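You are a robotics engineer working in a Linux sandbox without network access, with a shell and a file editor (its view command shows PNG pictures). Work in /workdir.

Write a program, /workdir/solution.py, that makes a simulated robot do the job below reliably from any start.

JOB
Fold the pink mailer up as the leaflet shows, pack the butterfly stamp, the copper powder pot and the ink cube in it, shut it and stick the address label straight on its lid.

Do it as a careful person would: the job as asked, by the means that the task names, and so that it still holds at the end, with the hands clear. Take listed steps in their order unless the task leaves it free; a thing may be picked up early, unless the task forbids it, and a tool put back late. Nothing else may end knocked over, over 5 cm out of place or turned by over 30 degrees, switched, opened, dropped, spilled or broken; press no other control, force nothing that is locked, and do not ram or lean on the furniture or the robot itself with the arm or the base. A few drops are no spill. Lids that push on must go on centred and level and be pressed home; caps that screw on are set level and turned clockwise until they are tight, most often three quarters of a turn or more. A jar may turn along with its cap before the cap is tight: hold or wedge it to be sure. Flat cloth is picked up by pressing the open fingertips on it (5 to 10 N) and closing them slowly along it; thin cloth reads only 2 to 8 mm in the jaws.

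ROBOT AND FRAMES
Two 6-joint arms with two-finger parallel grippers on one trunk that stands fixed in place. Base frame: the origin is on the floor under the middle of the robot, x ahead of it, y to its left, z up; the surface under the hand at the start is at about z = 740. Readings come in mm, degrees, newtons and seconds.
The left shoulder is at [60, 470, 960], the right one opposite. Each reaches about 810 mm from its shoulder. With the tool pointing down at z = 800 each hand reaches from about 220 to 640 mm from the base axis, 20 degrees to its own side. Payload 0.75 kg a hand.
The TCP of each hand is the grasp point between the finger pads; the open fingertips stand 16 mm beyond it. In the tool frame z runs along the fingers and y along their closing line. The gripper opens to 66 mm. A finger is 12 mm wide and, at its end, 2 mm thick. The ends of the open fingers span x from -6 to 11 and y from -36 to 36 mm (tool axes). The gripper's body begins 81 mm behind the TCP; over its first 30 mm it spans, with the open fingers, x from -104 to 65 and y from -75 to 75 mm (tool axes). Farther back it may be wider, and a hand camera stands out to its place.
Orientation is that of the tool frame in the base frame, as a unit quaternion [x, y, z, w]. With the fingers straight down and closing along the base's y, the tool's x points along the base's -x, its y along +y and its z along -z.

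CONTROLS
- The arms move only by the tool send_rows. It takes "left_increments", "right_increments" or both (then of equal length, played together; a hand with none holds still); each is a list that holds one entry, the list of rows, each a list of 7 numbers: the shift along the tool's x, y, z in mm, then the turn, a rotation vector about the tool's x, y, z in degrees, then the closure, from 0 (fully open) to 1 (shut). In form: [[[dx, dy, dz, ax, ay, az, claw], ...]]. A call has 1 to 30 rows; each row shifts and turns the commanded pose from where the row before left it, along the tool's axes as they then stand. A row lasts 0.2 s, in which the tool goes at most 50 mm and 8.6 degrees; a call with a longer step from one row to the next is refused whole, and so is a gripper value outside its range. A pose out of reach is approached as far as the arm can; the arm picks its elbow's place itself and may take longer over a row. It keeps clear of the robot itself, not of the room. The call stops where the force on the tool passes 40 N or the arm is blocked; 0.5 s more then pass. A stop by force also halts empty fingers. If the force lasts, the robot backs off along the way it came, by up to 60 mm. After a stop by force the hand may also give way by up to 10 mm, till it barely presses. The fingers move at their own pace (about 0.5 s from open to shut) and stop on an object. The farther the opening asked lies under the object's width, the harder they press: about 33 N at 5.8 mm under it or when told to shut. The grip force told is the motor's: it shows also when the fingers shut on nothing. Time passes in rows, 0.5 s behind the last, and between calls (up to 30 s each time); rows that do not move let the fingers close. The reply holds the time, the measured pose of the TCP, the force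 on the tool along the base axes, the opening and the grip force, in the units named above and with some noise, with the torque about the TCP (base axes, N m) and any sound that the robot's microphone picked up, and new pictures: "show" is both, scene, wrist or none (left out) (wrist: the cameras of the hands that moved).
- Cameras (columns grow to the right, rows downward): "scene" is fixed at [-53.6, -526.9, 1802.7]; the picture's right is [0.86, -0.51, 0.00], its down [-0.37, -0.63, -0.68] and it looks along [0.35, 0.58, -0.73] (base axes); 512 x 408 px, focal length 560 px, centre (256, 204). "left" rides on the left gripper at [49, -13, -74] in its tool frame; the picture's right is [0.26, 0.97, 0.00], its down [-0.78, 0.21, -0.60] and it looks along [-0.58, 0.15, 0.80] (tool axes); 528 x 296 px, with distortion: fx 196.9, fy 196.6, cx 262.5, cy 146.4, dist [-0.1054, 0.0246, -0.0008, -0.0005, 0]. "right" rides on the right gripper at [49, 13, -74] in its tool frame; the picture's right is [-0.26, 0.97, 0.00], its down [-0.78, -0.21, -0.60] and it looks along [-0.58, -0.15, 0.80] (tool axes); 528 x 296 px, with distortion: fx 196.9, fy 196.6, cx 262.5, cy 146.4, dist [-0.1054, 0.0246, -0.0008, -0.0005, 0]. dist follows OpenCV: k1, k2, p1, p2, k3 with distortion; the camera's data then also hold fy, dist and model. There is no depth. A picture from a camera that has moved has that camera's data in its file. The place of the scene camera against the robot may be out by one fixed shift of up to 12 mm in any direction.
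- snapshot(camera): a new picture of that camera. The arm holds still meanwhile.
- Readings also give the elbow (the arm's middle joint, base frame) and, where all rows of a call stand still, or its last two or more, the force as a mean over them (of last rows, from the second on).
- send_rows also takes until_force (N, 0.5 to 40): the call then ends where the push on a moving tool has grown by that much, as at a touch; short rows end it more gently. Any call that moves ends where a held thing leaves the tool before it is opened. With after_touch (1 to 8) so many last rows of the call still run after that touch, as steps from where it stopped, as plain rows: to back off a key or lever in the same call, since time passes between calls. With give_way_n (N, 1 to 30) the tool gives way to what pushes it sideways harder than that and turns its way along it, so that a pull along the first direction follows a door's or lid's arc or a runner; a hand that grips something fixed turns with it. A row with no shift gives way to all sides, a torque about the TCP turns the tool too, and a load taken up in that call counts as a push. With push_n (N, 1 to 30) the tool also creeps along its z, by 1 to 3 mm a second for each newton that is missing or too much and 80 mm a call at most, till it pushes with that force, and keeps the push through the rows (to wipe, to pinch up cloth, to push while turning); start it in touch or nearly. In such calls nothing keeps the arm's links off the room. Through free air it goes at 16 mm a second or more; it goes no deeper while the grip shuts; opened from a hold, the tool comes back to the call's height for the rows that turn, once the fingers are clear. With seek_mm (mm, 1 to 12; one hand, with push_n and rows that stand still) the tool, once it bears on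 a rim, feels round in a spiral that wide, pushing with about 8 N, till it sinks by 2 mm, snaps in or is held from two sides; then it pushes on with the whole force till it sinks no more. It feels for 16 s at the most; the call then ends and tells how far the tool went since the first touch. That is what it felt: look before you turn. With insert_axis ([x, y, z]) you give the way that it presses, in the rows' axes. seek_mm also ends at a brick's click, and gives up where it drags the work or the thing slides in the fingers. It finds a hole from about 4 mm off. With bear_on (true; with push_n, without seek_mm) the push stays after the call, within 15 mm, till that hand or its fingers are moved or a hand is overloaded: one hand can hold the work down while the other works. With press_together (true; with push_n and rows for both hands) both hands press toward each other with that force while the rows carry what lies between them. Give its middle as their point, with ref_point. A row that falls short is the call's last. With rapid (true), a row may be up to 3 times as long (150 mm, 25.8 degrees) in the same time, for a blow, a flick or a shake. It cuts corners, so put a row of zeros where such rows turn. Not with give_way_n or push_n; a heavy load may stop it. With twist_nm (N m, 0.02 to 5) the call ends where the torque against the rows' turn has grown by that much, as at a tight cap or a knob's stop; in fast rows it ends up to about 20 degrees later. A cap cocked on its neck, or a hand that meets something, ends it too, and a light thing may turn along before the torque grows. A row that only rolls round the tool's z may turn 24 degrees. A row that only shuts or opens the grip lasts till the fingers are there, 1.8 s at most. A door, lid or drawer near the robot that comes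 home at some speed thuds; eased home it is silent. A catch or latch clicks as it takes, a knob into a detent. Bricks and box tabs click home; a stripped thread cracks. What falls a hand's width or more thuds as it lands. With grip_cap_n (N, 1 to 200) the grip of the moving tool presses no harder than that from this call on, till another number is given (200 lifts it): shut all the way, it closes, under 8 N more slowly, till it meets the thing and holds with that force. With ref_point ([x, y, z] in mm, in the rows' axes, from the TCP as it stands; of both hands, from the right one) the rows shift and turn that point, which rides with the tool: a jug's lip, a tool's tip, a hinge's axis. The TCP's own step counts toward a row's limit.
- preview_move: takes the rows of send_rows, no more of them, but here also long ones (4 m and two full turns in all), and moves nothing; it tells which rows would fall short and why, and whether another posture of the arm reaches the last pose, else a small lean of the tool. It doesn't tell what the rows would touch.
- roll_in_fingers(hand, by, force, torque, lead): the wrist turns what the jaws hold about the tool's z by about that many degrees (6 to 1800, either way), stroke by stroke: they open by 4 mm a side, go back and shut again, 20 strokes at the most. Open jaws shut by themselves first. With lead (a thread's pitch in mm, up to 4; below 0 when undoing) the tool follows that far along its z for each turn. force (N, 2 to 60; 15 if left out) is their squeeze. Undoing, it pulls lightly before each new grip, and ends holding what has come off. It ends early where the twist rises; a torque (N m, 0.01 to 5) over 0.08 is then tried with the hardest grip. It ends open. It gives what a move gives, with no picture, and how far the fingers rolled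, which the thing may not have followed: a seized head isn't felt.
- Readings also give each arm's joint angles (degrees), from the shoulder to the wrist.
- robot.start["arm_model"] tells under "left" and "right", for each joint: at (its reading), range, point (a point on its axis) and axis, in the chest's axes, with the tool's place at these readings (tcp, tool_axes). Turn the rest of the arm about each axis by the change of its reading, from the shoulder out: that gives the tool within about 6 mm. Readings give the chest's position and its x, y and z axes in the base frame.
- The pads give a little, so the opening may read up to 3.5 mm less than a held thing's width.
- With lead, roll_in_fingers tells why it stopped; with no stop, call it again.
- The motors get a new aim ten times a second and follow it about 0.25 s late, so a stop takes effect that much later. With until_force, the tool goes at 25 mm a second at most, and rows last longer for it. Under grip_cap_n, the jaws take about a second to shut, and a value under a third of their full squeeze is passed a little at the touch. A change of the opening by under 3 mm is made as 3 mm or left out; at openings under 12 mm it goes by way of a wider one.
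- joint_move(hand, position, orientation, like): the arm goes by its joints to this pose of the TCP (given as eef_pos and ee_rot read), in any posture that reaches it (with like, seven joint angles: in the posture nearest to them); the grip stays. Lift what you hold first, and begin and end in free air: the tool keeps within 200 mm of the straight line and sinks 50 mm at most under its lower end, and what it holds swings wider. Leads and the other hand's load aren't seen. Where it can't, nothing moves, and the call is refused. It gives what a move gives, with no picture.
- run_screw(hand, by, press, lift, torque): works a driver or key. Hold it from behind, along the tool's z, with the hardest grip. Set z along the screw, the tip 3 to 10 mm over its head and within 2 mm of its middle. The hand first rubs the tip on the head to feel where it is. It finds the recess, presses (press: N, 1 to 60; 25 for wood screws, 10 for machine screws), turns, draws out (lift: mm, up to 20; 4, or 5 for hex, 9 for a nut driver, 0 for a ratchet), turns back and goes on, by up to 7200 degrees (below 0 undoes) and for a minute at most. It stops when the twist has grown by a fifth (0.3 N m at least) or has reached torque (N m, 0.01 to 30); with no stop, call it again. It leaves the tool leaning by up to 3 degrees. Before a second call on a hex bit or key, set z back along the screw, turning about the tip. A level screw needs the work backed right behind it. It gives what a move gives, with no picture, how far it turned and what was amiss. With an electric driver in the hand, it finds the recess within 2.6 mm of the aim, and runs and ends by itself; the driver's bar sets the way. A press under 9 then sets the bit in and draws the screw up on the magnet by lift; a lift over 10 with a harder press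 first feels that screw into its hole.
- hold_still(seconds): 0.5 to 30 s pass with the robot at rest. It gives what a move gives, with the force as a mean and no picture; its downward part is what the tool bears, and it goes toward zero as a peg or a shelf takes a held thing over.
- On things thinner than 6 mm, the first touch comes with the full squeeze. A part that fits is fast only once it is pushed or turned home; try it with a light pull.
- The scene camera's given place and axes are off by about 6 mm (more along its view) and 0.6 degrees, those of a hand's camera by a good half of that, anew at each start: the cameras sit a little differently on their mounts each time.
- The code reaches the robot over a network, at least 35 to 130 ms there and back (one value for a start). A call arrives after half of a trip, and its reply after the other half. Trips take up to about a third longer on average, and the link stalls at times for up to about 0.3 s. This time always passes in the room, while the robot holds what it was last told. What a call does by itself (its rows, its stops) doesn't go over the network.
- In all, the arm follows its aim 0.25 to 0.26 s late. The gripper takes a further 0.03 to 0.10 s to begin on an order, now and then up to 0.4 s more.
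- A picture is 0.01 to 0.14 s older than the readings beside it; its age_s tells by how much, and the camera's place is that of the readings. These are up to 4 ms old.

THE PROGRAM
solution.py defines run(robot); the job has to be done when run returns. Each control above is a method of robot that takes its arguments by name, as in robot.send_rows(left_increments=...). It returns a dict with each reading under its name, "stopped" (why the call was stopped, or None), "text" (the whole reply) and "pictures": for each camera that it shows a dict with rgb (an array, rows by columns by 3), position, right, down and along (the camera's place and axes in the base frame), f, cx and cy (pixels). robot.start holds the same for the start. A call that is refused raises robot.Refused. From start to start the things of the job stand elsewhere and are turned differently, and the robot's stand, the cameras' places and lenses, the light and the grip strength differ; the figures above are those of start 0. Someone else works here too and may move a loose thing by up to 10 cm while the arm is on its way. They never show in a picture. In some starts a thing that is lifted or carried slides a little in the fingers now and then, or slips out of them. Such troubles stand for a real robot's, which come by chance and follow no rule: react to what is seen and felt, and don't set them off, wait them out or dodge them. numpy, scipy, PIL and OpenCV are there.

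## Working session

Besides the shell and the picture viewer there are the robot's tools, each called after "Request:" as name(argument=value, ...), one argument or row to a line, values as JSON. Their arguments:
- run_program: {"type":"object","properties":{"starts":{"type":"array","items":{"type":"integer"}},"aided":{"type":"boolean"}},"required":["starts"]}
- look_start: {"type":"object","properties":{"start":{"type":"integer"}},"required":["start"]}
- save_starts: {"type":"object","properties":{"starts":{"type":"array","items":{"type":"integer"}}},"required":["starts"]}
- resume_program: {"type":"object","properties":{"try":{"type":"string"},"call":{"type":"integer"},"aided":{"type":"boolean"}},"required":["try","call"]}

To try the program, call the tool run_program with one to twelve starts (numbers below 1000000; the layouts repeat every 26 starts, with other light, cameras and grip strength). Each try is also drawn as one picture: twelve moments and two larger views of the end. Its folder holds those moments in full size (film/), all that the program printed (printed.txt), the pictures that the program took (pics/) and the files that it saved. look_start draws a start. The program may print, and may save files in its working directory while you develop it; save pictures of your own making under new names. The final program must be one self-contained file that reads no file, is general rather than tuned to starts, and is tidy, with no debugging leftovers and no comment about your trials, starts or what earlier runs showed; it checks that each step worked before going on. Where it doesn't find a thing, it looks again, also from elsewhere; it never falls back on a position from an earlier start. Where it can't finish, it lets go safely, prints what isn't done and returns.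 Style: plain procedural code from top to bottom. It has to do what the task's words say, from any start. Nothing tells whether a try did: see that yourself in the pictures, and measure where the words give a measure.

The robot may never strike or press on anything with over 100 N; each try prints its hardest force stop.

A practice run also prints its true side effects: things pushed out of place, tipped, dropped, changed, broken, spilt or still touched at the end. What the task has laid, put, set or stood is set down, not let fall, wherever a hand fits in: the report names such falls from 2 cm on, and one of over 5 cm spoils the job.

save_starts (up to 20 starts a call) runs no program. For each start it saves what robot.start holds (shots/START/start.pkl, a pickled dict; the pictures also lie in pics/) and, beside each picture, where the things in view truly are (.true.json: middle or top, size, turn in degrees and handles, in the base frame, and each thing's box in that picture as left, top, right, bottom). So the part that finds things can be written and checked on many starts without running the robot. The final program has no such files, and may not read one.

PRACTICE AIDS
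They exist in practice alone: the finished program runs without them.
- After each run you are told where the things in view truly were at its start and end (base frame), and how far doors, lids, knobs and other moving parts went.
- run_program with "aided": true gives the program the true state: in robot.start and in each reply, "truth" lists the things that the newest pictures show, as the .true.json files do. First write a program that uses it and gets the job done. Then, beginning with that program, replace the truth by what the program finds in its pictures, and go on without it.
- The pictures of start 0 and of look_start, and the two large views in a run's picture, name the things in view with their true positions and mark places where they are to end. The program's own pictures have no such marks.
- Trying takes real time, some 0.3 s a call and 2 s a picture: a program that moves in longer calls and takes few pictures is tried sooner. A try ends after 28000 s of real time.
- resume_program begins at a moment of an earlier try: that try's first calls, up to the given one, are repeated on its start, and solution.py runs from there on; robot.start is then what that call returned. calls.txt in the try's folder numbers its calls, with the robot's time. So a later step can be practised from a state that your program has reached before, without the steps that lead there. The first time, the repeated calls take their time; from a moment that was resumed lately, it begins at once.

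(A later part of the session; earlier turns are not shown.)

```bash
cd /workdir && cat src/b_vision.py src/dev.py mk.sh
```

```text
# ---------------------------------------------------------------- vision
HALF = [(0, 252.7), (54, 252.7), (62.2, 249.6), (68, 244.6), (71.6, 238.2), (73.1, 231), (73.2, 205.9), (78.2, 205.9),
        (78.2, 198.9), (121.8, 183.7), (121.8, 150.1), (113.9, 136.4), (105.7, 124.9), (97.5, 116.4), (88, 109.7),
        (79, 106.7), (79, 105.3), (86, 105.3), (86, 103.3), (108.5, 101.5), (133.2, 87.2), (133.2, 58.6), (129.6, 54.4),
        (130, 53.2), (142.9, 53.2), (142.9, 49.5), (200.3, 46.2), (200.3, 9.2), (203.1, 7.2)]
HALF += [(x, -y) for x, y in HALF[:16:-1]] + [(11, -105.3), (9.5, -99.6), (5.5, -95.6), (0, -94.1)]


def edge_points(poly, step):
    P, N = [], []
    for a, b in zip(poly, poly[1:]):
        L = np.linalg.norm(b - a)
        n = max(1, int(L / step))
        P += [a + (b - a) * (i + 0.5) / n for i in range(n)]
        N += [[(a - b)[1] / L, (b - a)[0] / L]] * n
    return np.array(P), np.array(N)


BLANK = np.array(HALF + [(-x, y) for x, y in HALF[-2::-1]], float)
RIM, RIM_NORMAL = edge_points(BLANK, 0.5)
RIM_TREE = cKDTree(RIM)


def cam_pose(pic):
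    return np.array(pic['position'], float), square(np.array([pic['right'], pic['down'], pic['along']]).T)


def project(pic, q):
    z = np.maximum(q[..., 2], 1e-3)
    x, y = q[..., 0] / z, q[..., 1] / z
    if 'dist' in pic:
        k1, k2, p1, p2, _ = pic['dist']
        r2 = np.minimum(x * x + y * y, 6)
        k = 1 + k1 * r2 + k2 * r2 * r2
        x, y = x * k + 2 * p1 * x * y + p2 * (r2 + 2 * x * x), y * k + p1 * (r2 + 2 * y * y) + 2 * p2 * x * y
    return np.stack([pic['f'] * x + pic['cx'], pic.get('fy', pic['f']) * y + pic['cy']], -1)


def rays(pic, uv):
    uv = np.asarray(uv, float).reshape(-1, 2)
    x = xd = (uv[:, 0] - pic['cx']) / pic['f']
    y = yd = (uv[:, 1] - pic['cy']) / pic.get('fy', pic['f'])
    if 'dist' in pic:
        k1, k2, p1, p2, _ = pic['dist']
        for _ in range(20):
            r2 = x * x + y * y
            k = 1 + k1 * r2 + k2 * r2 * r2
            x, y = (xd - 2 * p1 * x * y - p2 * (r2 + 2 * x * x)) / k, (yd - p1 * (r2 + 2 * y * y) - 2 * p2 * x * y) / k
    return np.stack([x, y, np.ones_like(x)], -1)


def dark_mask(rgb):
    v = cv2.GaussianBlur(rgb.max(-1).astype(np.float32), (0, 0), 0.7)
    return cv2.morphologyEx((v < 0.42 * np.percentile(v, 85)).astype(np.uint8), cv2.MORPH_OPEN, np.ones((5, 5)))


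def pink_mask(rgb):
    L = np.log(cv2.GaussianBlur(rgb.astype(np.float32), (0, 0), 0.7) + 6)
    k = L[..., 2] + 0.6 * L[..., 0] - 1.6 * L[..., 1]
    v = rgb.max(-1)
    lit = v > 0.42 * np.percentile(v, 85)
    level = np.median(k[lit & (k > np.percentile(k[lit], 97) - 0.15)])
    return cv2.morphologyEx(((k > level - 0.2) & lit).astype(np.uint8), cv2.MORPH_OPEN, np.ones((3, 3)))


def pink_edge(rgb):
    f = rgb.astype(np.float32)
    lin = f[..., 2] + 0.45 * f[..., 0] - 1.45 * f[..., 1]
    m = pink_mask(rgb)
    dark = cv2.dilate(dark_mask(rgb), np.ones((9, 9)))
    core = cv2.erode(m, np.ones((5, 5))).astype(np.float32)
    near = cv2.dilate(m, np.ones((7, 7))) > 0
    rest = (~near & (dark == 0)).astype(np.float32)
    level = sum(cv2.GaussianBlur(lin * w, (0, 0), 4) / (cv2.GaussianBlur(w, (0, 0), 4) + 1e-6) for w in (core, rest)) / 2
    a = np.where(core > 0, 5, np.where(near, cv2.GaussianBlur(lin, (0, 0), 0.6) - level, -5)).astype(np.float32)
    big = (cv2.resize(a, None, fx=4, fy=4, interpolation=cv2.INTER_LINEAR) > 0).astype(np.uint8)
    lines = [c[:, 0] for c in cv2.findContours(big, cv2.RETR_EXTERNAL, cv2.CHAIN_APPROX_NONE)[0] if cv2.contourArea(c) > 1000]
    if not lines:
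        return np.zeros((0, 2))
    uv = (np.vstack(lines)[::8] + 0.5) / 4
    i = uv.astype(int)
    H, W = m.shape
    return uv[(dark[i[:, 1], i[:, 0]] == 0) & (uv[:, 0] > 3) & (uv[:, 0] < W - 3) & (uv[:, 1] > 3) & (uv[:, 1] < H - 3)]


def view(h):
    """A new picture of a hand's camera with the arm's readings."""
    pic = dict(S['robot'].snapshot(camera=h)['pictures'][h])
    c, C = cam_pose(pic)
    p, R = S[h]['read']
    pic.update(hand=h, q=S[h]['q'].copy(), seat=(R.T @ (c - p), R.T @ C))
    return pic


def camera(pic, zero=None, mount=None):
    arm = S[pic['hand']]
    zero = arm['zero'] if zero is None else zero
    mount = arm['mount'] if mount is None else mount
    p, R = fk(arm, pic['q'] + zero)[:2]
    return p + R @ (pic['seat'][0] + mount[:3]), R @ rotv(mount[3:]) @ pic['seat'][1]


def on_blank(pic, c, C, place):
    D = pic['rays'] @ C.T
    t = (TABLE + CARD - c[2]) / np.minimum(D[:, 2], -1e-2)
    P = (c + D * t[:, None] - [place[0], place[1], 0]) @ Rz(place[2])
    return P[:, :2], t * np.linalg.norm(pic['rays'], axis=1) / pic['f']


def fit_camera(pic, place):
    """Pose of the camera from the outline of the flat blank, and its information matrix."""
    c, C = camera(pic)
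    x = np.zeros(6)
    W = np.diag([15.0 ** -2] * 3 + [0.08 ** -2] * 3)
    steps = np.diag([1e-2] * 3 + [1e-4] * 3)
    for scale in (14, 12, 10, 8, 6, 4, 3, 2, 2, 1.5, 1, 1, 1, 1):
        P, px = on_blank(pic, c + x[:3], rotv(x[3:]) @ C, place)
        d, j = RIM_TREE.query(P)
        r = ((P - RIM[j]) * RIM_NORMAL[j]).sum(1) / px
        J = np.stack([((on_blank(pic, c + (x + e)[:3], rotv((x + e)[3:]) @ C, place)[0] - P) * RIM_NORMAL[j]).sum(1) / px / e.max()
                      for e in steps], 1)
        w = 1 / (1 + (d / px / scale) ** 2) ** 2 / scale ** 2 / 2
        H = J.T @ (J * w[:, None])
        x -= np.linalg.solve(H + W, J.T @ (w * r) + W @ x)
    return c + x[:3], rotv(x[3:]) @ C, H, int(np.sum(d / px < 1))


def calibrate(pics):
    """Joint zeros, camera mounts and the blank's place from pictures of the flat blank."""
    seen, place = [], S['place']
    for pic in pics:
        pic['rays'] = rays(pic, pink_edge(pic['rgb']))
        c, C, H, count = fit_camera(pic, place)
        noise = np.linalg.inv(H + 1e-6 * np.eye(6)) + np.diag([0.6 ** 2] * 3 + [0.003 ** 2] * 3)
        if count > 80:
            seen.append((pic, c, C, np.linalg.cholesky(np.linalg.inv(noise)).T))
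    origin = np.array([place[0], place[1], 0])
    spread = np.r_[np.tile(np.r_[np.radians([1, 0.6, 0.6, 2.5, 2.5, 2.5]), [4] * 3, np.radians([0.3] * 3)], 2), 30, 30, 5]

    def misfit(x):
        x = x * spread
        out = []
        for pic, c, C, L in seen:
            k = 12 * HANDS.index(pic['hand'])
            c1, C1 = camera(pic, x[k:k + 6], x[k + 6:k + 12])
            Y = Rz(x[26])
            out.append(L @ np.r_[c1 - (Y @ (c - origin) + origin + [x[24], x[25], 0]), logr(C1 @ (Y @ C).T)])
        return np.r_[np.concatenate(out), x / spread]

    fit = least_squares(misfit, np.zeros(27), loss='soft_l1', f_scale=2.0, diff_step=None)
    x = fit.x * spread
    for k, h in enumerate(HANDS):
        S[h]['zero'], S[h]['mount'] = x[12 * k:12 * k + 6], x[12 * k + 6:12 * k + 12]
        print(h, np.degrees(S[h]['zero']).round(2), S[h]['mount'][:3].round(1), np.degrees(S[h]['mount'][3:]).round(2))
    print('calibrated on', len(seen), 'of', len(pics), 'chi', np.sqrt(2 * fit.cost / len(fit.fun)).round(2))
    S['place'] = place + x[24:]
    return True


def make_panels():
    """Each panel: its parent, a point on its crease, the direction it lies in, and its outline on the flat blank."""
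    def both(half):
        return half + [(-u, v) for u, v in half[::-1]]
    ear = [(84.8, 53.4), (129.6, 54.4), (133.2, 58.6), (133.2, 87.2), (108.5, 101.5), (84.8, 103.3)]
    panels = {
        'base': (None, (0, 51.5), (0, -1), both([(88.2, -51.5), (88.2, 51.5)])),
        'front': ('base', (0, -51.5), (0, -1), both([(84.8, -51.5), (86, -105.3), (11, -105.3), (9.5, -99.6), (5.5, -95.6), (1, -94.1)])),
        'back': ('base', (0, 51.5), (0, 1), both([(84.8, 51.5), (86, 105.0)])),
        'lid': ('back', (0, 104.6), (0, 1), both([(78.6, 104.6), (78.2, 205.4)])),
        'tuck': ('lid', (0, 204.7), (0, 1), both([(73.2, 204.7), (73.1, 231), (71.6, 238.2), (68, 244.6), (62.2, 249.6), (54, 252.7)]))}
    for h, s in SIDE.items():
        for name, parent, crease, outline in (
                ('front ear', 'front', 84.8, [(u, -v) for u, v in ear]),
                ('back ear', 'back', 84.8, ear),
                ('outer', 'base', 88.2, [(88.2, -53.2), (142.2, -53.2), (142.2, 53.2), (88.2, 53.2)]),
                ('top', h + ' outer', 141.25, [(141.25, -49.5), (148.1, -49.2), (148.1, 49.2), (141.25, 49.5)]),
                ('inner', h + ' top', 148.1, [(148.1, -49.2), (200.3, -46.2), (200.3, -9.2), (203.1, -7.2), (203.1, 7.2),
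                                              (200.3, 9.2), (200.3, 46.2), (148.1, 49.2)]),
                ('wing', 'lid', 76.8, [(76.8, 106.3), (88, 109.7), (97.5, 116.4), (105.7, 124.9), (113.9, 136.4), (121.8, 150.1),
                                       (121.8, 183.7), (76.8, 199.4)])):
            panels[h + ' ' + name] = (parent, (s * crease, 0), (s, 0), [(s * u, v) for u, v in outline])
    return panels


PANELS = make_panels()
PANEL_EDGE = {name: np.pad(edge_points(np.array(panel[3] + panel[3][:1], float), 3)[0], ((0, 0), (0, 1))) for name, panel in PANELS.items()}


def panel_frames(fold, place):
    """For each panel the turn and shift that take its flat (u, v, 0) to the base frame."""
    frames = {None: (Rz(place[2]), np.array([place[0], place[1], TABLE + CARD / 2]))}
    for name, (parent, crease, out, _) in PANELS.items():
        R, t = frames[parent]
        Q = rotv(np.radians(fold.get(name, 0.0)) * np.array([out[1], -out[0], 0]))
        c = np.array([crease[0], crease[1], 0])
        frames[name] = R @ Q, t + R @ (c - Q @ c)
    del frames[None]
    return frames




# ================================================================ development hooks
import pickle, sys, os, time
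np.set_printoptions(precision=1, suppress=True, linewidth=200)
CK, UPTO, USE = None, None, set()
NAMES = {'front wall': 'front', 'back wall': 'back', 'tuck flap': 'tuck', 'lid': 'lid'}
for _h in HANDS:
    NAMES.update({_h + ' outer wall': _h + ' outer', _h + ' wall top': _h + ' top', _h + ' inner wall': _h + ' inner', _h + ' lid wing': _h + ' wing',
                  _h + ' front ear': _h + ' front ear', _h + ' back ear': _h + ' back ear'})
def short(n):
    for a, b in {'left ': 'L', 'right ': 'R', 'front ear': 'fe', 'back ear': 'be', 'front': 'F', 'back': 'B', 'outer': 'out', 'inner': 'in', 'base': 'T'}.items():
        n = n.replace(a, b)
    return n
def note(*a):
    if 'MOCK' not in globals():
        with open('notes.txt', 'a') as f:
            print('%4d' % S['robot'].n, *a, file=f)
def dump(name, rec):
    if 'MOCK' not in globals():
        with open(name, 'ab') as f:
            pickle.dump(rec, f)
def local(h, point=TIP):
    return ((where(h, point)[0] - at(0, 0, 0)) @ Rz(S['place'][2])).round(1)
def callers():
    f, names = sys._getframe(1), []
    while f:
        names.append('%s:%d' % (f.f_code.co_name, f.f_lineno) if f.f_back and f.f_back.f_code.co_name == 'counted' else f.f_code.co_name); f = f.f_back
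    return '<'.join(n for n in names[:names.index('counted')] if n not in ('take', 'play', 'g', 'check', 'send_rows', '<dictcomp>')) if 'counted' in names else ''
class Counter:
    def __init__(s, robot, n=0):
        s.robot, s.n, s.start, s.Refused, s.truth = robot, n, robot.start, robot.Refused, {}
    def __getattr__(s, k):
        f = getattr(s.robot, k)
        def g(*a, **kw):
            s.n += 1
            r = f(*a, **kw)
            if k == 'snapshot':
                s.truth = {t['name']: t for t in r.get('truth', [])}
            return r
        return g
_take = take
def take(reply):
    _take(reply)
    if 'cmd' in S['left'] and 'MOCK' not in globals():
        extra = [x for x in reply.get('text', '').split('\n') if not re.match(r'(left|right)[_ ]|t:|chest|truth|stops so far', x) and 'picture' not in x]
        if extra:
            note('TEXT', str(extra)[:200])
        rec = dict(n=S['robot'].n, t=reply['t'], by=callers())
        for h in HANDS:
            a = S[h]
            Y = Rz(S['place'][2]) if 'place' in S else np.eye(3)
            rec[h] = dict(q=a['q'].copy(), aim=a['aim'].copy(), press=a['press'], F=np.array(reply[h + '_wrist_force']) @ Y, w=a['width'],
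                          off=(where(h)[0] - aimed(h)[0]) @ Y, tip=local(h) if 'place' in S else where(h)[0])
        dump('log.pkl', rec)
    return reply
_view = view
def view(h):
    pic = _view(h)
    pic['truth'], pic['n'] = S['robot'].truth, S['robot'].n
    pic['others'] = {k: (S[k]['q'].copy(), S[k]['width']) for k in HANDS}
    return pic
def gauge(p, yaw):
    """Truth frame -> calibrated frame."""
    a, b = S.get('gauge', (np.zeros(3), np.zeros(3)))
    d = Rz(b[2] - a[2]) @ [p[0] - a[0], p[1] - a[1], 0]
    return np.array([b[0] + d[0], b[1] + d[1], p[2]]), yaw + b[2] - a[2]
def true_state(T):
    fold = {NAMES[n[12:]]: t['now'] for n, t in T.items() if n[12:] in NAMES and 'now' in t}
    t = T.get('pink mailer')
    if t is None:
        return None, fold
    yaws = [t['yaw']]
    for n, k in (('right outer wall', 90), ('left outer wall', -90), ('front wall', 180), ('back wall', 0)):
        w = T.get('pink mailer ' + n)
        if w:
            a = np.degrees(np.arctan2(w['axis'][1], w['axis'][0])) + k
            yaws.append(t['yaw'] + (a - t['yaw'] + 90) % 180 - 90)
    yaw = np.mean(yaws)
    fold['base'] = t['tilt']
    p, yaw = gauge(np.array(t['centre']) - 51.5 * (1 - cos(t['tilt'])) * heading(yaw + 90), yaw)
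    return np.r_[p[:2], yaw], fold
def scene_truth():
    S['robot'].snapshot(camera='scene')
    return S['robot'].truth
def describe(place, fold):
    return '%s %s' % (np.round(place), ' '.join('%s=%.0f' % (short(n), a) for n, a in fold.items() if abs(a) > 1.5))
def packed_pic(pic):
    return dict({k: v for k, v in pic.items() if k not in ('rgb', 'rays')}, png=cv2.imencode('.png', pic['rgb'])[1])
def context():
    return dict(n=S['robot'].n, by=callers(), arms={h: {k: v for k, v in S[h].items()} for h in HANDS}, gauge=S.get('gauge'), place=np.copy(S.get('place')), fold=dict(S['fold']), seen=dict(S['seen']))
REAL = {k: globals().get(k) for k in ('locate', 'spot', 'search', 'overview', 'calibrate')}
def locate(creases):
    if 'MOCK' in globals():
        return
    pics = [view(h) for h in HANDS]
    T = dict(pics[0]['truth'], **pics[1]['truth'])
    place, fold = true_state(T)
    if place is None or any(n not in fold for n in creases if len(creases) < 6):
        T = dict(scene_truth(), **T)
        place, fold = true_state(T)
    dump('data.pkl', dict(context(), kind='locate', creases=tuple(creases), pics=[packed_pic(p) for p in pics], T=T))
    moved = place - S['place'] if place is not None else None
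    if place is not None:
        S['place'] = place
    S['fold'].update(fold)
    note(describe(S['place'], fold), '| moved', moved, '| unknown', ' '.join(short(n) for n in PANELS if n not in fold and 'wing' not in n and n != 'tuck'), '|', callers().split('<')[-1])
def probe(tag):
    if 'MOCK' in globals():
        return
    T = scene_truth()
    place, fold = true_state(T)
    note('  probe %-7s' % tag, describe(place - S['place'] if place is not None else 0, fold), '|',
         *['%s off %s w%.1f' % (h[0], ((where(h)[0] - aimed(h)[0]) @ Rz(S['place'][2])).round(), S[h]['width']) for h in HANDS], 'CLICK' * S['clicked'])
def true_thing(T, name):
    t = T[name]
    return gauge(np.array(t['centre']) + [0, 0, t['size'][2] / 2], t['yaw'])
def spot(name, h):
    if 'MOCK' in globals():
        return True
    pic = view(h)
    dump('data.pkl', dict(context(), kind='spot', name=name, pics=[packed_pic(pic)], T=pic['truth']))
    if name not in pic['truth']:
        return False
    before = S['seen'][name][0]
    S['seen'][name] = true_thing(pic['truth'], name)
    note('spot', name, S['seen'][name], 'tilt', pic['truth'][name]['tilt'], 'moved', S['seen'][name][0] - before, 'in box', (S['seen'][name][0] - at(0, 0)) @ Rz(S['place'][2]), wrap(S['seen'][name][1] - S['place'][2]))
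    return True
def search(name):
    if 'MOCK' in globals():
        return True
    T = scene_truth()
    if name not in T:
        T = S['first']
    S['seen'][name] = true_thing(T, name)
    return True
def overview():
    if 'MOCK' in globals():
        T = {t['name']: t for t in S['robot'].start['truth']}
        S['seen'] = {n: true_thing(T, n) for n in list(ITEMS) + [LABEL]}
    else:
        r = S['robot'].snapshot(camera='scene')
        T = dict({t['name']: t for t in S['robot'].start['truth']}, **S['robot'].truth)
        pics = [view(h) for h in HANDS]
        for p in pics:
            T = dict(T, **p['truth'])
        dump('data.pkl', dict(context(), kind='overview', pics=[packed_pic(p) for p in [dict(r['pictures']['scene'])] + pics], T=T))
    S['first'] = T
    S.pop('gauge', None)
    S['place'] = true_state(T)[0]
    return True
def calibrate(pics):
    if 'MOCK' in globals():
        return True
    dump('data.pkl', dict(context(), kind='survey', pics=[packed_pic(p) for p in pics], T=S['first']))
    true = S['place'].copy()
    ok = REAL['calibrate'](pics)
    S['gauge'] = true, S['place'].copy()
    note('gauge', S['place'] - true)
    return ok
_attempt = attempt
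def run(robot):
    first, t0 = 0, time.time()
    if CK:
        import base64
        d = pickle.loads(base64.b64decode(CK))
        S.clear(); S.update(d['S']); first = d['k'] + 1
        S['robot'] = Counter(robot, d['n'])
    else:
        setup(Counter(robot))
    for k, (what, tries, act, *args) in list(enumerate(steps()))[first:]:
        count = [0]
        def counted(*a):
            count[0] += 1
            return act(*a)
        note('== %d %s' % (k, what))
        try:
            attempt(what, counted, *args, tries=tries)
        except Failed as e:
            print('FAILED step %d %s at call %d: %s' % (k, e, S['robot'].n, describe(S.get('place', 0), S['fold'])))
            return
        if count[0] > 1 + (act is turn_blank):
            print('step %d (%s) took %d tries' % (k, what, count[0]))
        if 'MOCK' not in globals():
            keep = {a: v for a, v in S.items() if a not in ('robot', 'reply')}
            pickle.dump(dict(S=keep, k=k, n=S['robot'].n), open('ck_%02d.pkl' % k, 'wb'))
        if k == UPTO:
            break
    print('ended after step %d, call %d, %.0f s real' % (k, S['robot'].n, time.time() - t0))
#!/bin/bash
# mk.sh [upto] [checkpoint] : dev build
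cd /workdir; cat src/a_motion.py src/b_vision.py src/c_job.py src/dev.py > solution.py
[ -n "$1" ] && echo "UPTO = $1" >> solution.py
if [ -n "$2" ]; then echo "CK = '$(base64 -w0 $2)'" >> solution.py; python3 -c "import pickle,sys; d=pickle.load(open('$2','rb')); print('resume at call', d['n'])"; fi
python3 -m py_compile solution.py
```

```bash
cd /workdir && cat runs/062_start14/notes.txt | cut -c1-260; echo; cat runs/062_start7/notes.txt | cut -c1-220 | tail -22; cat tmp/log.py
```

```text
   0 == 0 find the things
  35 gauge [0.4 3.9 0. ]
  39 == 1 clear a space for folding
  39 == 2 turn the blank
  43 [333. -10. -76.]  | moved [0. 0. 0.] | unknown B lid Rbe | turn_blank:1017
  55 [332. -12. -86.]  | moved [ 2.4 -2.1  3.6] | unknown B lid Rbe | turn_blank:1017
  55 == 3 fold the left back ear
  61 [332. -12. -86.]  | moved [0. 0. 0.] | unknown Lfe Lout Ltop Lin | fold_back_ear:1061
  72 [333. -13. -87.] Lbe=92 | moved [ 1.  -1.  -0.7] | unknown Lfe Lout Ltop Lin | fold_back_ear:1073
  72 == 4 fold the right back ear
  80 [334. -13. -87.] Lbe=92 | moved [ 1.  0. -0.] | unknown Rfe Rtop Rin | fold_back_ear:1061
  93 [333. -12. -87.] Lbe=92 Rbe=91 | moved [-1.   1.   0.5] | unknown Rfe Rtop Rin | fold_back_ear:1073
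  93 == 5 fold the back wall
 100 [334. -13. -87.] Rbe=91 Lbe=92 | moved [ 1. -1.  0.] | unknown lid Ltop Lin | fold_back_wall:1083
 116 [377. -11. -87.] Lbe=93 B=27 lid=2 Rbe=91 T=18 | moved [-18.1   3.8  -0.6] | unknown Rout Rtop Rin | fold_back_wall:1091
 126 [379. -11. -87.] Rbe=91 B=25 Lbe=91 | moved [2.5 0.1 0.1] | unknown lid Ltop Lin | fold_back_wall:1083
 139 [383.  -8. -87.] Lbe=91 B=29 Rbe=91 T=12 | moved [-11.7   1.9   0. ] | unknown Rfe Rout Rtop Rin | fold_back_wall:1091
 150 [385.  -9. -87.] Rbe=91 B=29 Lbe=90 | moved [ 2.1 -0.9 -0. ] | unknown Lfe Ltop Lin | fold_back_wall:1083
 163 [389. -10. -88.] Lbe=91 B=34 Rbe=91 T=3 | moved [-5.6 -0.1 -0.4] | unknown Rfe Rout Rtop Rin | fold_back_wall:1091
 163 == 6 lift the front wall
 166 [387.  -9. -88.] Lbe=91 Lout=2 B=33 lid=5 T=22 | moved [-2.7  0.9 -0.4] | unknown Rfe Rbe Rout Rtop Rin | start_front_wall:1105
 183 [390.  -9. -86.] B=32 F=45 Lbe=91 Rbe=91 | moved [3.7 0.1 1.9] | unknown Rtop Rin | start_front_wall:1115
 183 == 7 fold the front wall
 191 [391.  -9. -86.] B=32 Lbe=91 Rbe=91 F=45 | moved [1. 0. 0.] | unknown Rfe Rtop Rin | fold_front_wall:1125
 203 [391.  -9. -86.] B=32 F=90 Rbe=91 Lfe=-39 Rfe=-39 | moved [0.  0.  0.5] | unknown Lbe Lin Rtop Rin | fold_front_wall:1132
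 203 == 8 fold the right front ear
 212 [391.  -9. -86.] F=81 B=32 Lfe=-39 Rfe=-39 Rbe=91 Lbe=91 | moved [0. 0. 0.] | unknown Rin | fold_front_ear:1142
 223 [390.  -7. -86.] F=80 Rfe=88 B=32 Lfe=-39 Lbe=91 Rbe=91 | moved [-1.  2.  0.] | unknown lid Lin Rin | fold_front_ear:1149
 223 == 9 fold the left front ear
 234 [397.  -3. -85.] F=80 Rfe=88 B=32 Rbe=91 Lfe=-39 Lbe=91 | moved [-7.6  2.   0.2] | unknown lid Lin Rin | fold_front_ear:1142
 244 [397.  -4. -85.] F=82 Rfe=88 Lfe=87 B=32 Rbe=91 Lbe=91 | moved [ 0. -1.  0.] | unknown lid Lin Rin | fold_front_ear:1149
 244 == 10 set the front wall upright
 251 [398.  -4. -85.] F=82 B=32 Rfe=88 Rbe=91 Lfe=87 Lbe=91 | moved [1. 0. 0.] | unknown Ltop Lin Rin | right_front_wall:1158
 260 [398.  -4. -85.] F=90 B=32 Rfe=88 Rbe=91 Lfe=87 Lbe=91 | moved [0. 0. 0.] | unknown Ltop Lin Rin | right_front_wall:1163
 260 == 11 crease the left side
 272 [399. -17. -85.] Rfe=88 Lfe=87 Lbe=91 F=90 | moved [-5.6  3.   0.4] | unknown B lid Rbe | crease_side:1207
 281 [400. -13. -88.] Rbe=86 Rfe=88 B=81 F=90 | moved [ 1.   4.  -3.3] | unknown Lfe Lbe Lout Ltop Lin | crease_side:1207
 287   probe heeled  [-0. -1. -1.] Rbe=85 Rout=7 Rfe=88 Lfe=87 T=7 | l off [-1.  0. -0.] w65.7 r off [ 1. -6.  6.] w1.8 
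 291   probe up      [-1. -0.  0.] Rbe=86 Lin=4 Ltop=5 Rfe=88 Lfe=89 Lout=85 | l off [-3.  1. -4.] w66.0 r off [ 0. -6.  6.] w1.8 
 293   probe 70      [-1. -0.  0.] Rbe=87 Lin=26 Ltop=76 Rfe=88 Lfe=98 Lout=91 F=90 | l off [-2.  3. -1.] w54.3 r off [-0. -6.  6.] w1.8 
 296   probe 118     [-1. -1. -1.] Rbe=88 Lin=24 Ltop=88 Rfe=88 Lout=90 Lfe=90 Lbe=92 | l off [ 3. 12. 19.] w36.0 r off [ 2. -3.  6.] w1.8 
 301 [399. -14. -89.] Rbe=88 Rfe=88 B=92 F=90 Lin=10 | moved [-1.  -1.  -1.1] | unknown Lfe Lbe Lout Ltop | crease_side:1223
 301 == 12 roll the left side over
 304 [398. -14. -90.] Rbe=89 Rfe=88 B=79 F=90 Lin=10 | moved [-1.  -0.  -0.7] | unknown Lfe Lbe Lout Ltop | roll_side:1230
 309   probe over    [-1. -0.  0.] Ltop=71 Rbe=89 Lin=20 Lout=90 Lfe=90 Lbe=93 Rfe=88 | l off [-2.  2.  0.] w36.0 r off [ 1. -3.  6.] w1.8 
 312   probe curl    [-1. -1. -1.] Lin=58 Lout=90 Rbe=88 Lfe=90 Ltop=99 Lbe=92 Rfe=88 | l off [-1.  5.  1.] w27.3 r off [ 2. -3.  6.] w1.8 
 315   probe pinch   [-1. -1. -1.] Lin=73 Lout=89 Rbe=90 Lfe=89 Ltop=90 Lbe=89 Rfe=88 Rout=5 T=4 | l off [2. 5. 5.] w21.3 r off [ 4. -4.  6.] w2.1 
 319   probe pushed  [ 1.  0. -2.] Lin=77 Lout=89 Rbe=87 Lfe=89 Ltop=88 Lbe=89 Rfe=88 Rout=3 | l off [-3.  2. -9.] w22.5 r off [ 3. -4.  6.] w1.8 
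 323   probe free    [ 4.  0. -4.] Rbe=85 Ltop=86 Rfe=87 Lin=48 Lout=88 Lfe=89 Lbe=89 | l off [-3.  3. -2.] w33.0 r off [ 4. -4.  6.] w1.8 
 332 [402. -14. -94.] Rbe=85 Rfe=84 B=92 F=89 Lin=44 | moved [ 4.  0. -4.] | unknown Lfe Lbe Lout Ltop | roll_side:1266
 334 [402. -14. -94.] Rbe=85 Rfe=84 B=92 F=89 Lin=44 | moved [0. 0. 0.] | unknown Lfe Lbe Lout Ltop | roll_side:1230
 339 TEXT ['stopped in row 10 (left hand): the force on the tool passed its limit at 40 N (the readings are from after the stop); the commanded pose is now the measured one']
 347 [404. -16. -96.] Rbe=84 Rfe=74 B=92 F=89 | moved [ 2.  -2.  -1.8] | unknown Lfe Lbe Lout Ltop Lin | 
 349 [404. -16. -96.] Rbe=84 Rfe=74 B=92 F=89 | moved [0. 0. 0.] | unknown Lfe Lbe Lout Ltop Lin | roll_side:1230
 354 TEXT ['stopped in row 10 (left hand): the force on the tool passed its limit at 40 N (the readings are from after the stop); the commanded pose is now the measured one']
 362 [406. -18. -97.] Rbe=84 Rfe=72 B=92 F=89 | moved [ 2.  -2.  -1.2] | unknown Lfe Lbe Lout Ltop Lin | 
 364 [406. -18. -97.] Rbe=84 Rfe=72 B=92 F=89 | moved [0. 0. 0.] | unknown Lfe Lbe Lout Ltop Lin | roll_side:1230
 369 TEXT ['stopped in row 10 (left hand): the force on the tool passed its limit at 42 N (the readings are from after the stop); the commanded pose is now the measured one']
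 377 [408. -20. -98.] Rbe=84 Rfe=68 B=92 F=89 | moved [ 2.  -2.  -1.1] | unknown Lfe Lbe Lout Ltop Lin | 

  35 gauge [-3.4 -1.  -0.1]
  39 == 1 clear a space for folding
  39 == 2 turn the blank
  43 [357.  16. 119.]  | moved [0.  0.  0.1] | unknown F Lfe Lout Ltop Lin | turn_blank:1017
  57 [353.  47. 153.]  | moved [14.2 12.5  3.2] | unknown F Lfe Lbe Lout Ltop Lin | turn_blank:1017
  69 [ 346.   67. -176.]  | moved [  18.3   14.5 -358.8] | unknown Lfe Lbe Lout Ltop Lin | turn_blank:1017
  84 [ 337.   68. -143.]  | moved [15.5  9.4  3.5] | unknown Lbe Lout Ltop Lin | turn_blank:1017
  99 [ 311.   56. -103.]  | moved [11.8  6.9  9.2] | unknown B lid Lbe | turn_blank:1017
 110 [306.  53. -93.]  | moved [ 5.6  8.1 -3.4] | unknown B lid Lbe | turn_blank:1017
 110 == 3 fold the left back ear
 116 [300.  45. -94.]  | moved [-0.4  0.1 -0.2] | unknown Lfe Lout Ltop Lin | fold_back_ear:1061
 128 [301.  45. -94.] Lbe=91 | moved [ 1. -0.  0.] | unknown Lfe Lout Ltop Lin | fold_back_ear:1073
 128 == 4 fold the right back ear
 136 [301.  47. -94.] Lbe=91 | moved [0. 2. 0.] | unknown Lfe Rfe Rtop Rin | fold_back_ear:1061
 149 [301.  48. -93.] Lbe=91 Rbe=91 | moved [0.  1.  0.7] | unknown Lfe Rfe Rtop Rin | fold_back_ear:1073
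 149 == 5 fold the back wall
 156 [301.  47. -93.] Rbe=91 Lbe=91 | moved [-0. -1.  0.] | unknown lid Ltop Lin | fold_back_wall:1083
 172 [376.  40. -94.] Lbe=90 B=23 lid=24 tuck=4 T=28 | moved [-24.4   0.3  -0.8] | unknown Lfe Rbe Rout Rtop Rin | fold_back_wall:1091
 182 [372.  38. -93.] Rbe=90 B=21 Lbe=90 lid=8 | moved [-4.  -2.4  0.8] | unknown Lfe Ltop Lin | fold_back_wall:1083
 197 [378.  41. -93.] Lbe=89 B=23 lid=21 tuck=3 T=26 | moved [-21.6   1.2   0.2] | unknown Lfe Rbe Rout Rtop Rin | fold_back_wall:1091
 208 [377.  41. -92.] Rbe=90 B=22 Lbe=88 lid=8 | moved [-1.8 -0.2  0.4] | unknown Lfe Ltop Lin | fold_back_wall:1083
 222 [382.  42. -92.] Lbe=89 B=25 lid=15 Rbe=90 T=21 | moved [-17.8   2.1   0.3] | unknown Lfe Rfe Rout Rtop Rin | fold_back_wall:1091
import pickle,sys,glob,numpy as np
d=glob.glob(f'/workdir/runs/{sys.argv[1]}*')[0]
f=open(d+'/log.pkl','rb'); a,b=int(sys.argv[2]),int(sys.argv[3]); hs=sys.argv[4:] or ['left','right']
def s(v): return '%4.0f %4.0f %4.0f'%tuple(v)
while True:
    try: r=pickle.load(f)
    except EOFError: break
    if a<=r['n']<=b: print(r['n'],*['| %s %s off %s P%2.0f F %s w%2.0f'%(h[0],s(r[h]['tip']),s(r[h]['off']),r[h]['press'],s(r[h]['F']),r[h]['w']) for h in hs],'<'.join(r['by'].split('<')[-2:]))
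```

```bash
cd /workdir; ls runs/062_start14 runs/062_start14/film
```

```text
runs/062_start14:
calls.txt
ck_00.pkl
ck_01.pkl
ck_02.pkl
ck_03.pkl
ck_04.pkl
ck_05.pkl
ck_06.pkl
ck_07.pkl
ck_08.pkl
ck_09.pkl
ck_10.pkl
ck_11.pkl
data.pkl
film
film.png
log.pkl
notes.txt
pics
printed.txt
solution.py

runs/062_start14/film:
00_0s.png
01_34s.png
02_73s.png
03_118s.png
04_166s.png
05_271s.png
06_378s.png
07_569s.png
08_608s.png
09_634s.png
10_654s.png
11_727s.png
```

```bash
cd /workdir && cat tmp/data.py tmp/mp.py; python3 tmp/log.py 062_start7 150 175; sed -n 150,175p runs/062_start7/calls.txt | cut -c1-150; ls runs/062_start7/film
```

```text
import pickle, glob, cv2, numpy as np
def load(run):
    d=glob.glob(f'/workdir/runs/{run}*')[0]; f=open(d+'/data.pkl','rb'); out=[]
    while True:
        try: r=pickle.load(f)
        except EOFError: return out
        for p in r['pics']: p['rgb']=cv2.imdecode(p.pop('png'),1)
        out.append(r)
import sys, glob, numpy as np, cv2
# usage: mp.py out cols scale files...
out,cols,sc=sys.argv[1],int(sys.argv[2]),float(sys.argv[3])
ims=[]
for f in sys.argv[4:]:
    im=cv2.imread(f); im=cv2.resize(im,None,fx=sc,fy=sc,interpolation=cv2.INTER_CUBIC if sc>1 else cv2.INTER_AREA)
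    cv2.putText(im,f.split('/')[-1][:-4],(4,16),0,0.55,(0,255,255),2); ims.append(im)
H=max(i.shape[0] for i in ims);W=max(i.shape[1] for i in ims)
ims=[cv2.copyMakeBorder(i,0,H-i.shape[0],0,W-i.shape[1],0) for i in ims]
while len(ims)%cols: ims.append(np.zeros_like(ims[0]))
cv2.imwrite(out,np.vstack([np.hstack(ims[i:i+cols]) for i in range(0,len(ims),cols)]))
150 | l  -29   41   84 off    2   -2   -6 P 0 F   -1   -1   -8 w 0 | r  156  -72  203 off    1   -0    0 P 0 F   -7    2   -1 w66 pin<fold_back_wall:1080
151 | l -146  -89  201 off    0   -1    1 P 0 F    9    7   -1 w66 | r  156  -72  203 off    1   -0    0 P 0 F   -7    3   -2 w66 pin<fold_back_wall:1080
152 | l -146  -90  201 off   -1   -1    0 P 0 F    8    6   -1 w66 | r   37  -14  112 off    1    1    2 P 0 F    8   -5    2 w 0 pin<fold_back_wall:1080
153 | l -147  -90  201 off   -1   -1    0 P 0 F    5    5   -0 w66 | r   36  -16   13 off   -0   -1    1 P 0 F    8   -3    4 w 0 pin<fold_back_wall:1080
154 | l -147  -90  200 off   -2   -2   -0 P 0 F    5    4   -1 w66 | r   35  -17    3 off   -1   -2    0 P20 F  -12    5   21 w 0 pin<fold_back_wall:1080
157 | l  -83   78  112 off    2    1    2 P 0 F  -11  -14    0 w33 | r   34  -17    3 off   -1   -2    0 P20 F  -10    5   21 w 0 pinch<fold_back_wall:1084
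158 | l  -86   75   19 off   -1   -1   -1 P 0 F   -7   -8    3 w33 | r   34  -17    3 off   -0   -2    0 P20 F   -5    1   22 w 0 pinch<fold_back_wall:1084
159 | l  -84   76   18 off    1   -0   -1 P 0 F    4    5   -3 w33 | r   34  -17    3 off   -0   -2    0 P20 F   -4    1   22 w 0 pinch<fold_back_wall:1084
160 | l  -85   77   18 off   -0    0   -1 P 0 F   -4   -4    0 w 2 | r   35  -17    3 off   -0   -2    0 P20 F   -3    2   24 w 0 pinch<fold_back_wall:1084
161 | l  -85   77   18 off   -0    0   -1 P 2 F   -1    2    8 w 2 | r   35  -17    3 off   -0   -2    0 P20 F   -5    1   22 w 0 pinch<fold_back_wall:1084
162 | l  -85   48   31 off   -5    6    1 P 5 F    8   14   -1 w 2 | r   35  -18    3 off   -0   -3    0 P20 F   -2    2   26 w 0 turn_ear<fold_back_wall:1085
163 | l  -85   49   31 off   -0   -3   -1 P12 F    5    1   14 w 2 | r   35  -18    3 off   -0   -3    0 P20 F   -5    3   23 w 0 turn_ear<fold_back_wall:1086
164 | l  -85   49   31 off   -1   -4   -1 P12 F    5    1   14 w 2 | r   35  -19   85 off    0   -4   -5 P 0 F    0    0   -6 w 0 aside<fold_back_wall:1087
165 | l  -86   49   31 off   -1   -3   -1 P12 F    4    2   14 w 2 | r  154  -72  202 off   -0    0    2 P 0 F  -10    4   -1 w66 aside<fold_back_wall:1087
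166 | l  -84  136   24 off   -1  -16   -8 P12 F   -8  -11   12 w 2 | r  155  -73  202 off    1   -1    0 P 0 F   -7    3   -1 w66 make_room<fold_back_wall:1088
167 | l  -84  146   24 off   -1   -6   -9 P12 F    3    5    0 w 2 | r  156  -73  202 off    2   -1    0 P 0 F   -7    3   -2 w66 make_room<fold_back_wall:1088
168 | l  -84   32   30 off   -1    2    5 P12 F    3    4   19 w 2 | r  154 -173  202 off    2   -1    0 P 0 F   -6    2   -2 w66 turn_ear<fold_back_wall:1089
169 | l  -84   56   27 off    0   -5   -4 P 4 F   -9  -11    3 w 2 | r  154 -173  202 off    2   -1    0 P 0 F   -5    2   -1 w66 turn_ear<fold_back_wall:1090
170 | l  -84   57   27 off    0   -4   -4 P 4 F   -8  -10    3 w 2 | r  154  -72  202 off    0   -0    2 P 0 F    6   -5   -0 w66 look<fold_back_wall:1091
173 | l  -86   82   29 off    1   -2   -2 P 0 F   -3   -3   -4 w 2 | r  154  -46  202 off   -0    0    1 P 0 F    4   -3    1 w66 pin<fold_back_wall:1080
174 | l  -84   85   30 off    3    1   -0 P 0 F    2    1   -5 w26 | r  154  -45  202 off   -0    0    1 P 0 F    3   -3    0 w66 pin<fold_back_wall:1080
175 | l  -86   65   83 off    1   -3   -5 P 0 F    9    9   -5 w26 | r  153  -45  202 off   -1    0    1 P 0 F    3   -2    0 w66 pin<fold_back_wall:1080
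150 376.8 s send_rows
151 379.6 s send_rows
152 382.8 s send_rows
153 385.5 s send_rows
154 388.8 s send_rows
155 389.3 s snapshot
156 389.4 s snapshot
157 392.6 s send_rows
158 395.3 s send_rows
159 396.3 s send_rows
160 397.4 s send_rows
161 398.4 s send_rows
162 402.0 s send_rows
163 403.5 s send_rows
164 407.7 s send_rows
165 410.9 s send_rows
166 417.0 s send_rows
167 418.4 s send_rows
168 421.1 s send_rows
169 424.7 s send_rows
170 426.9 s send_rows
171 426.9 s snapshot
172 427.0 s snapshot
173 428.2 s send_rows
174 429.3 s send_rows
175 431.7 s send_rows
00_0s.png
01_18s.png
02_47s.png
03_75s.png
04_85s.png
05_118s.png
06_159s.png
07_207s.png
08_261s.png
09_344s.png
10_429s.png
11_529s.png
```

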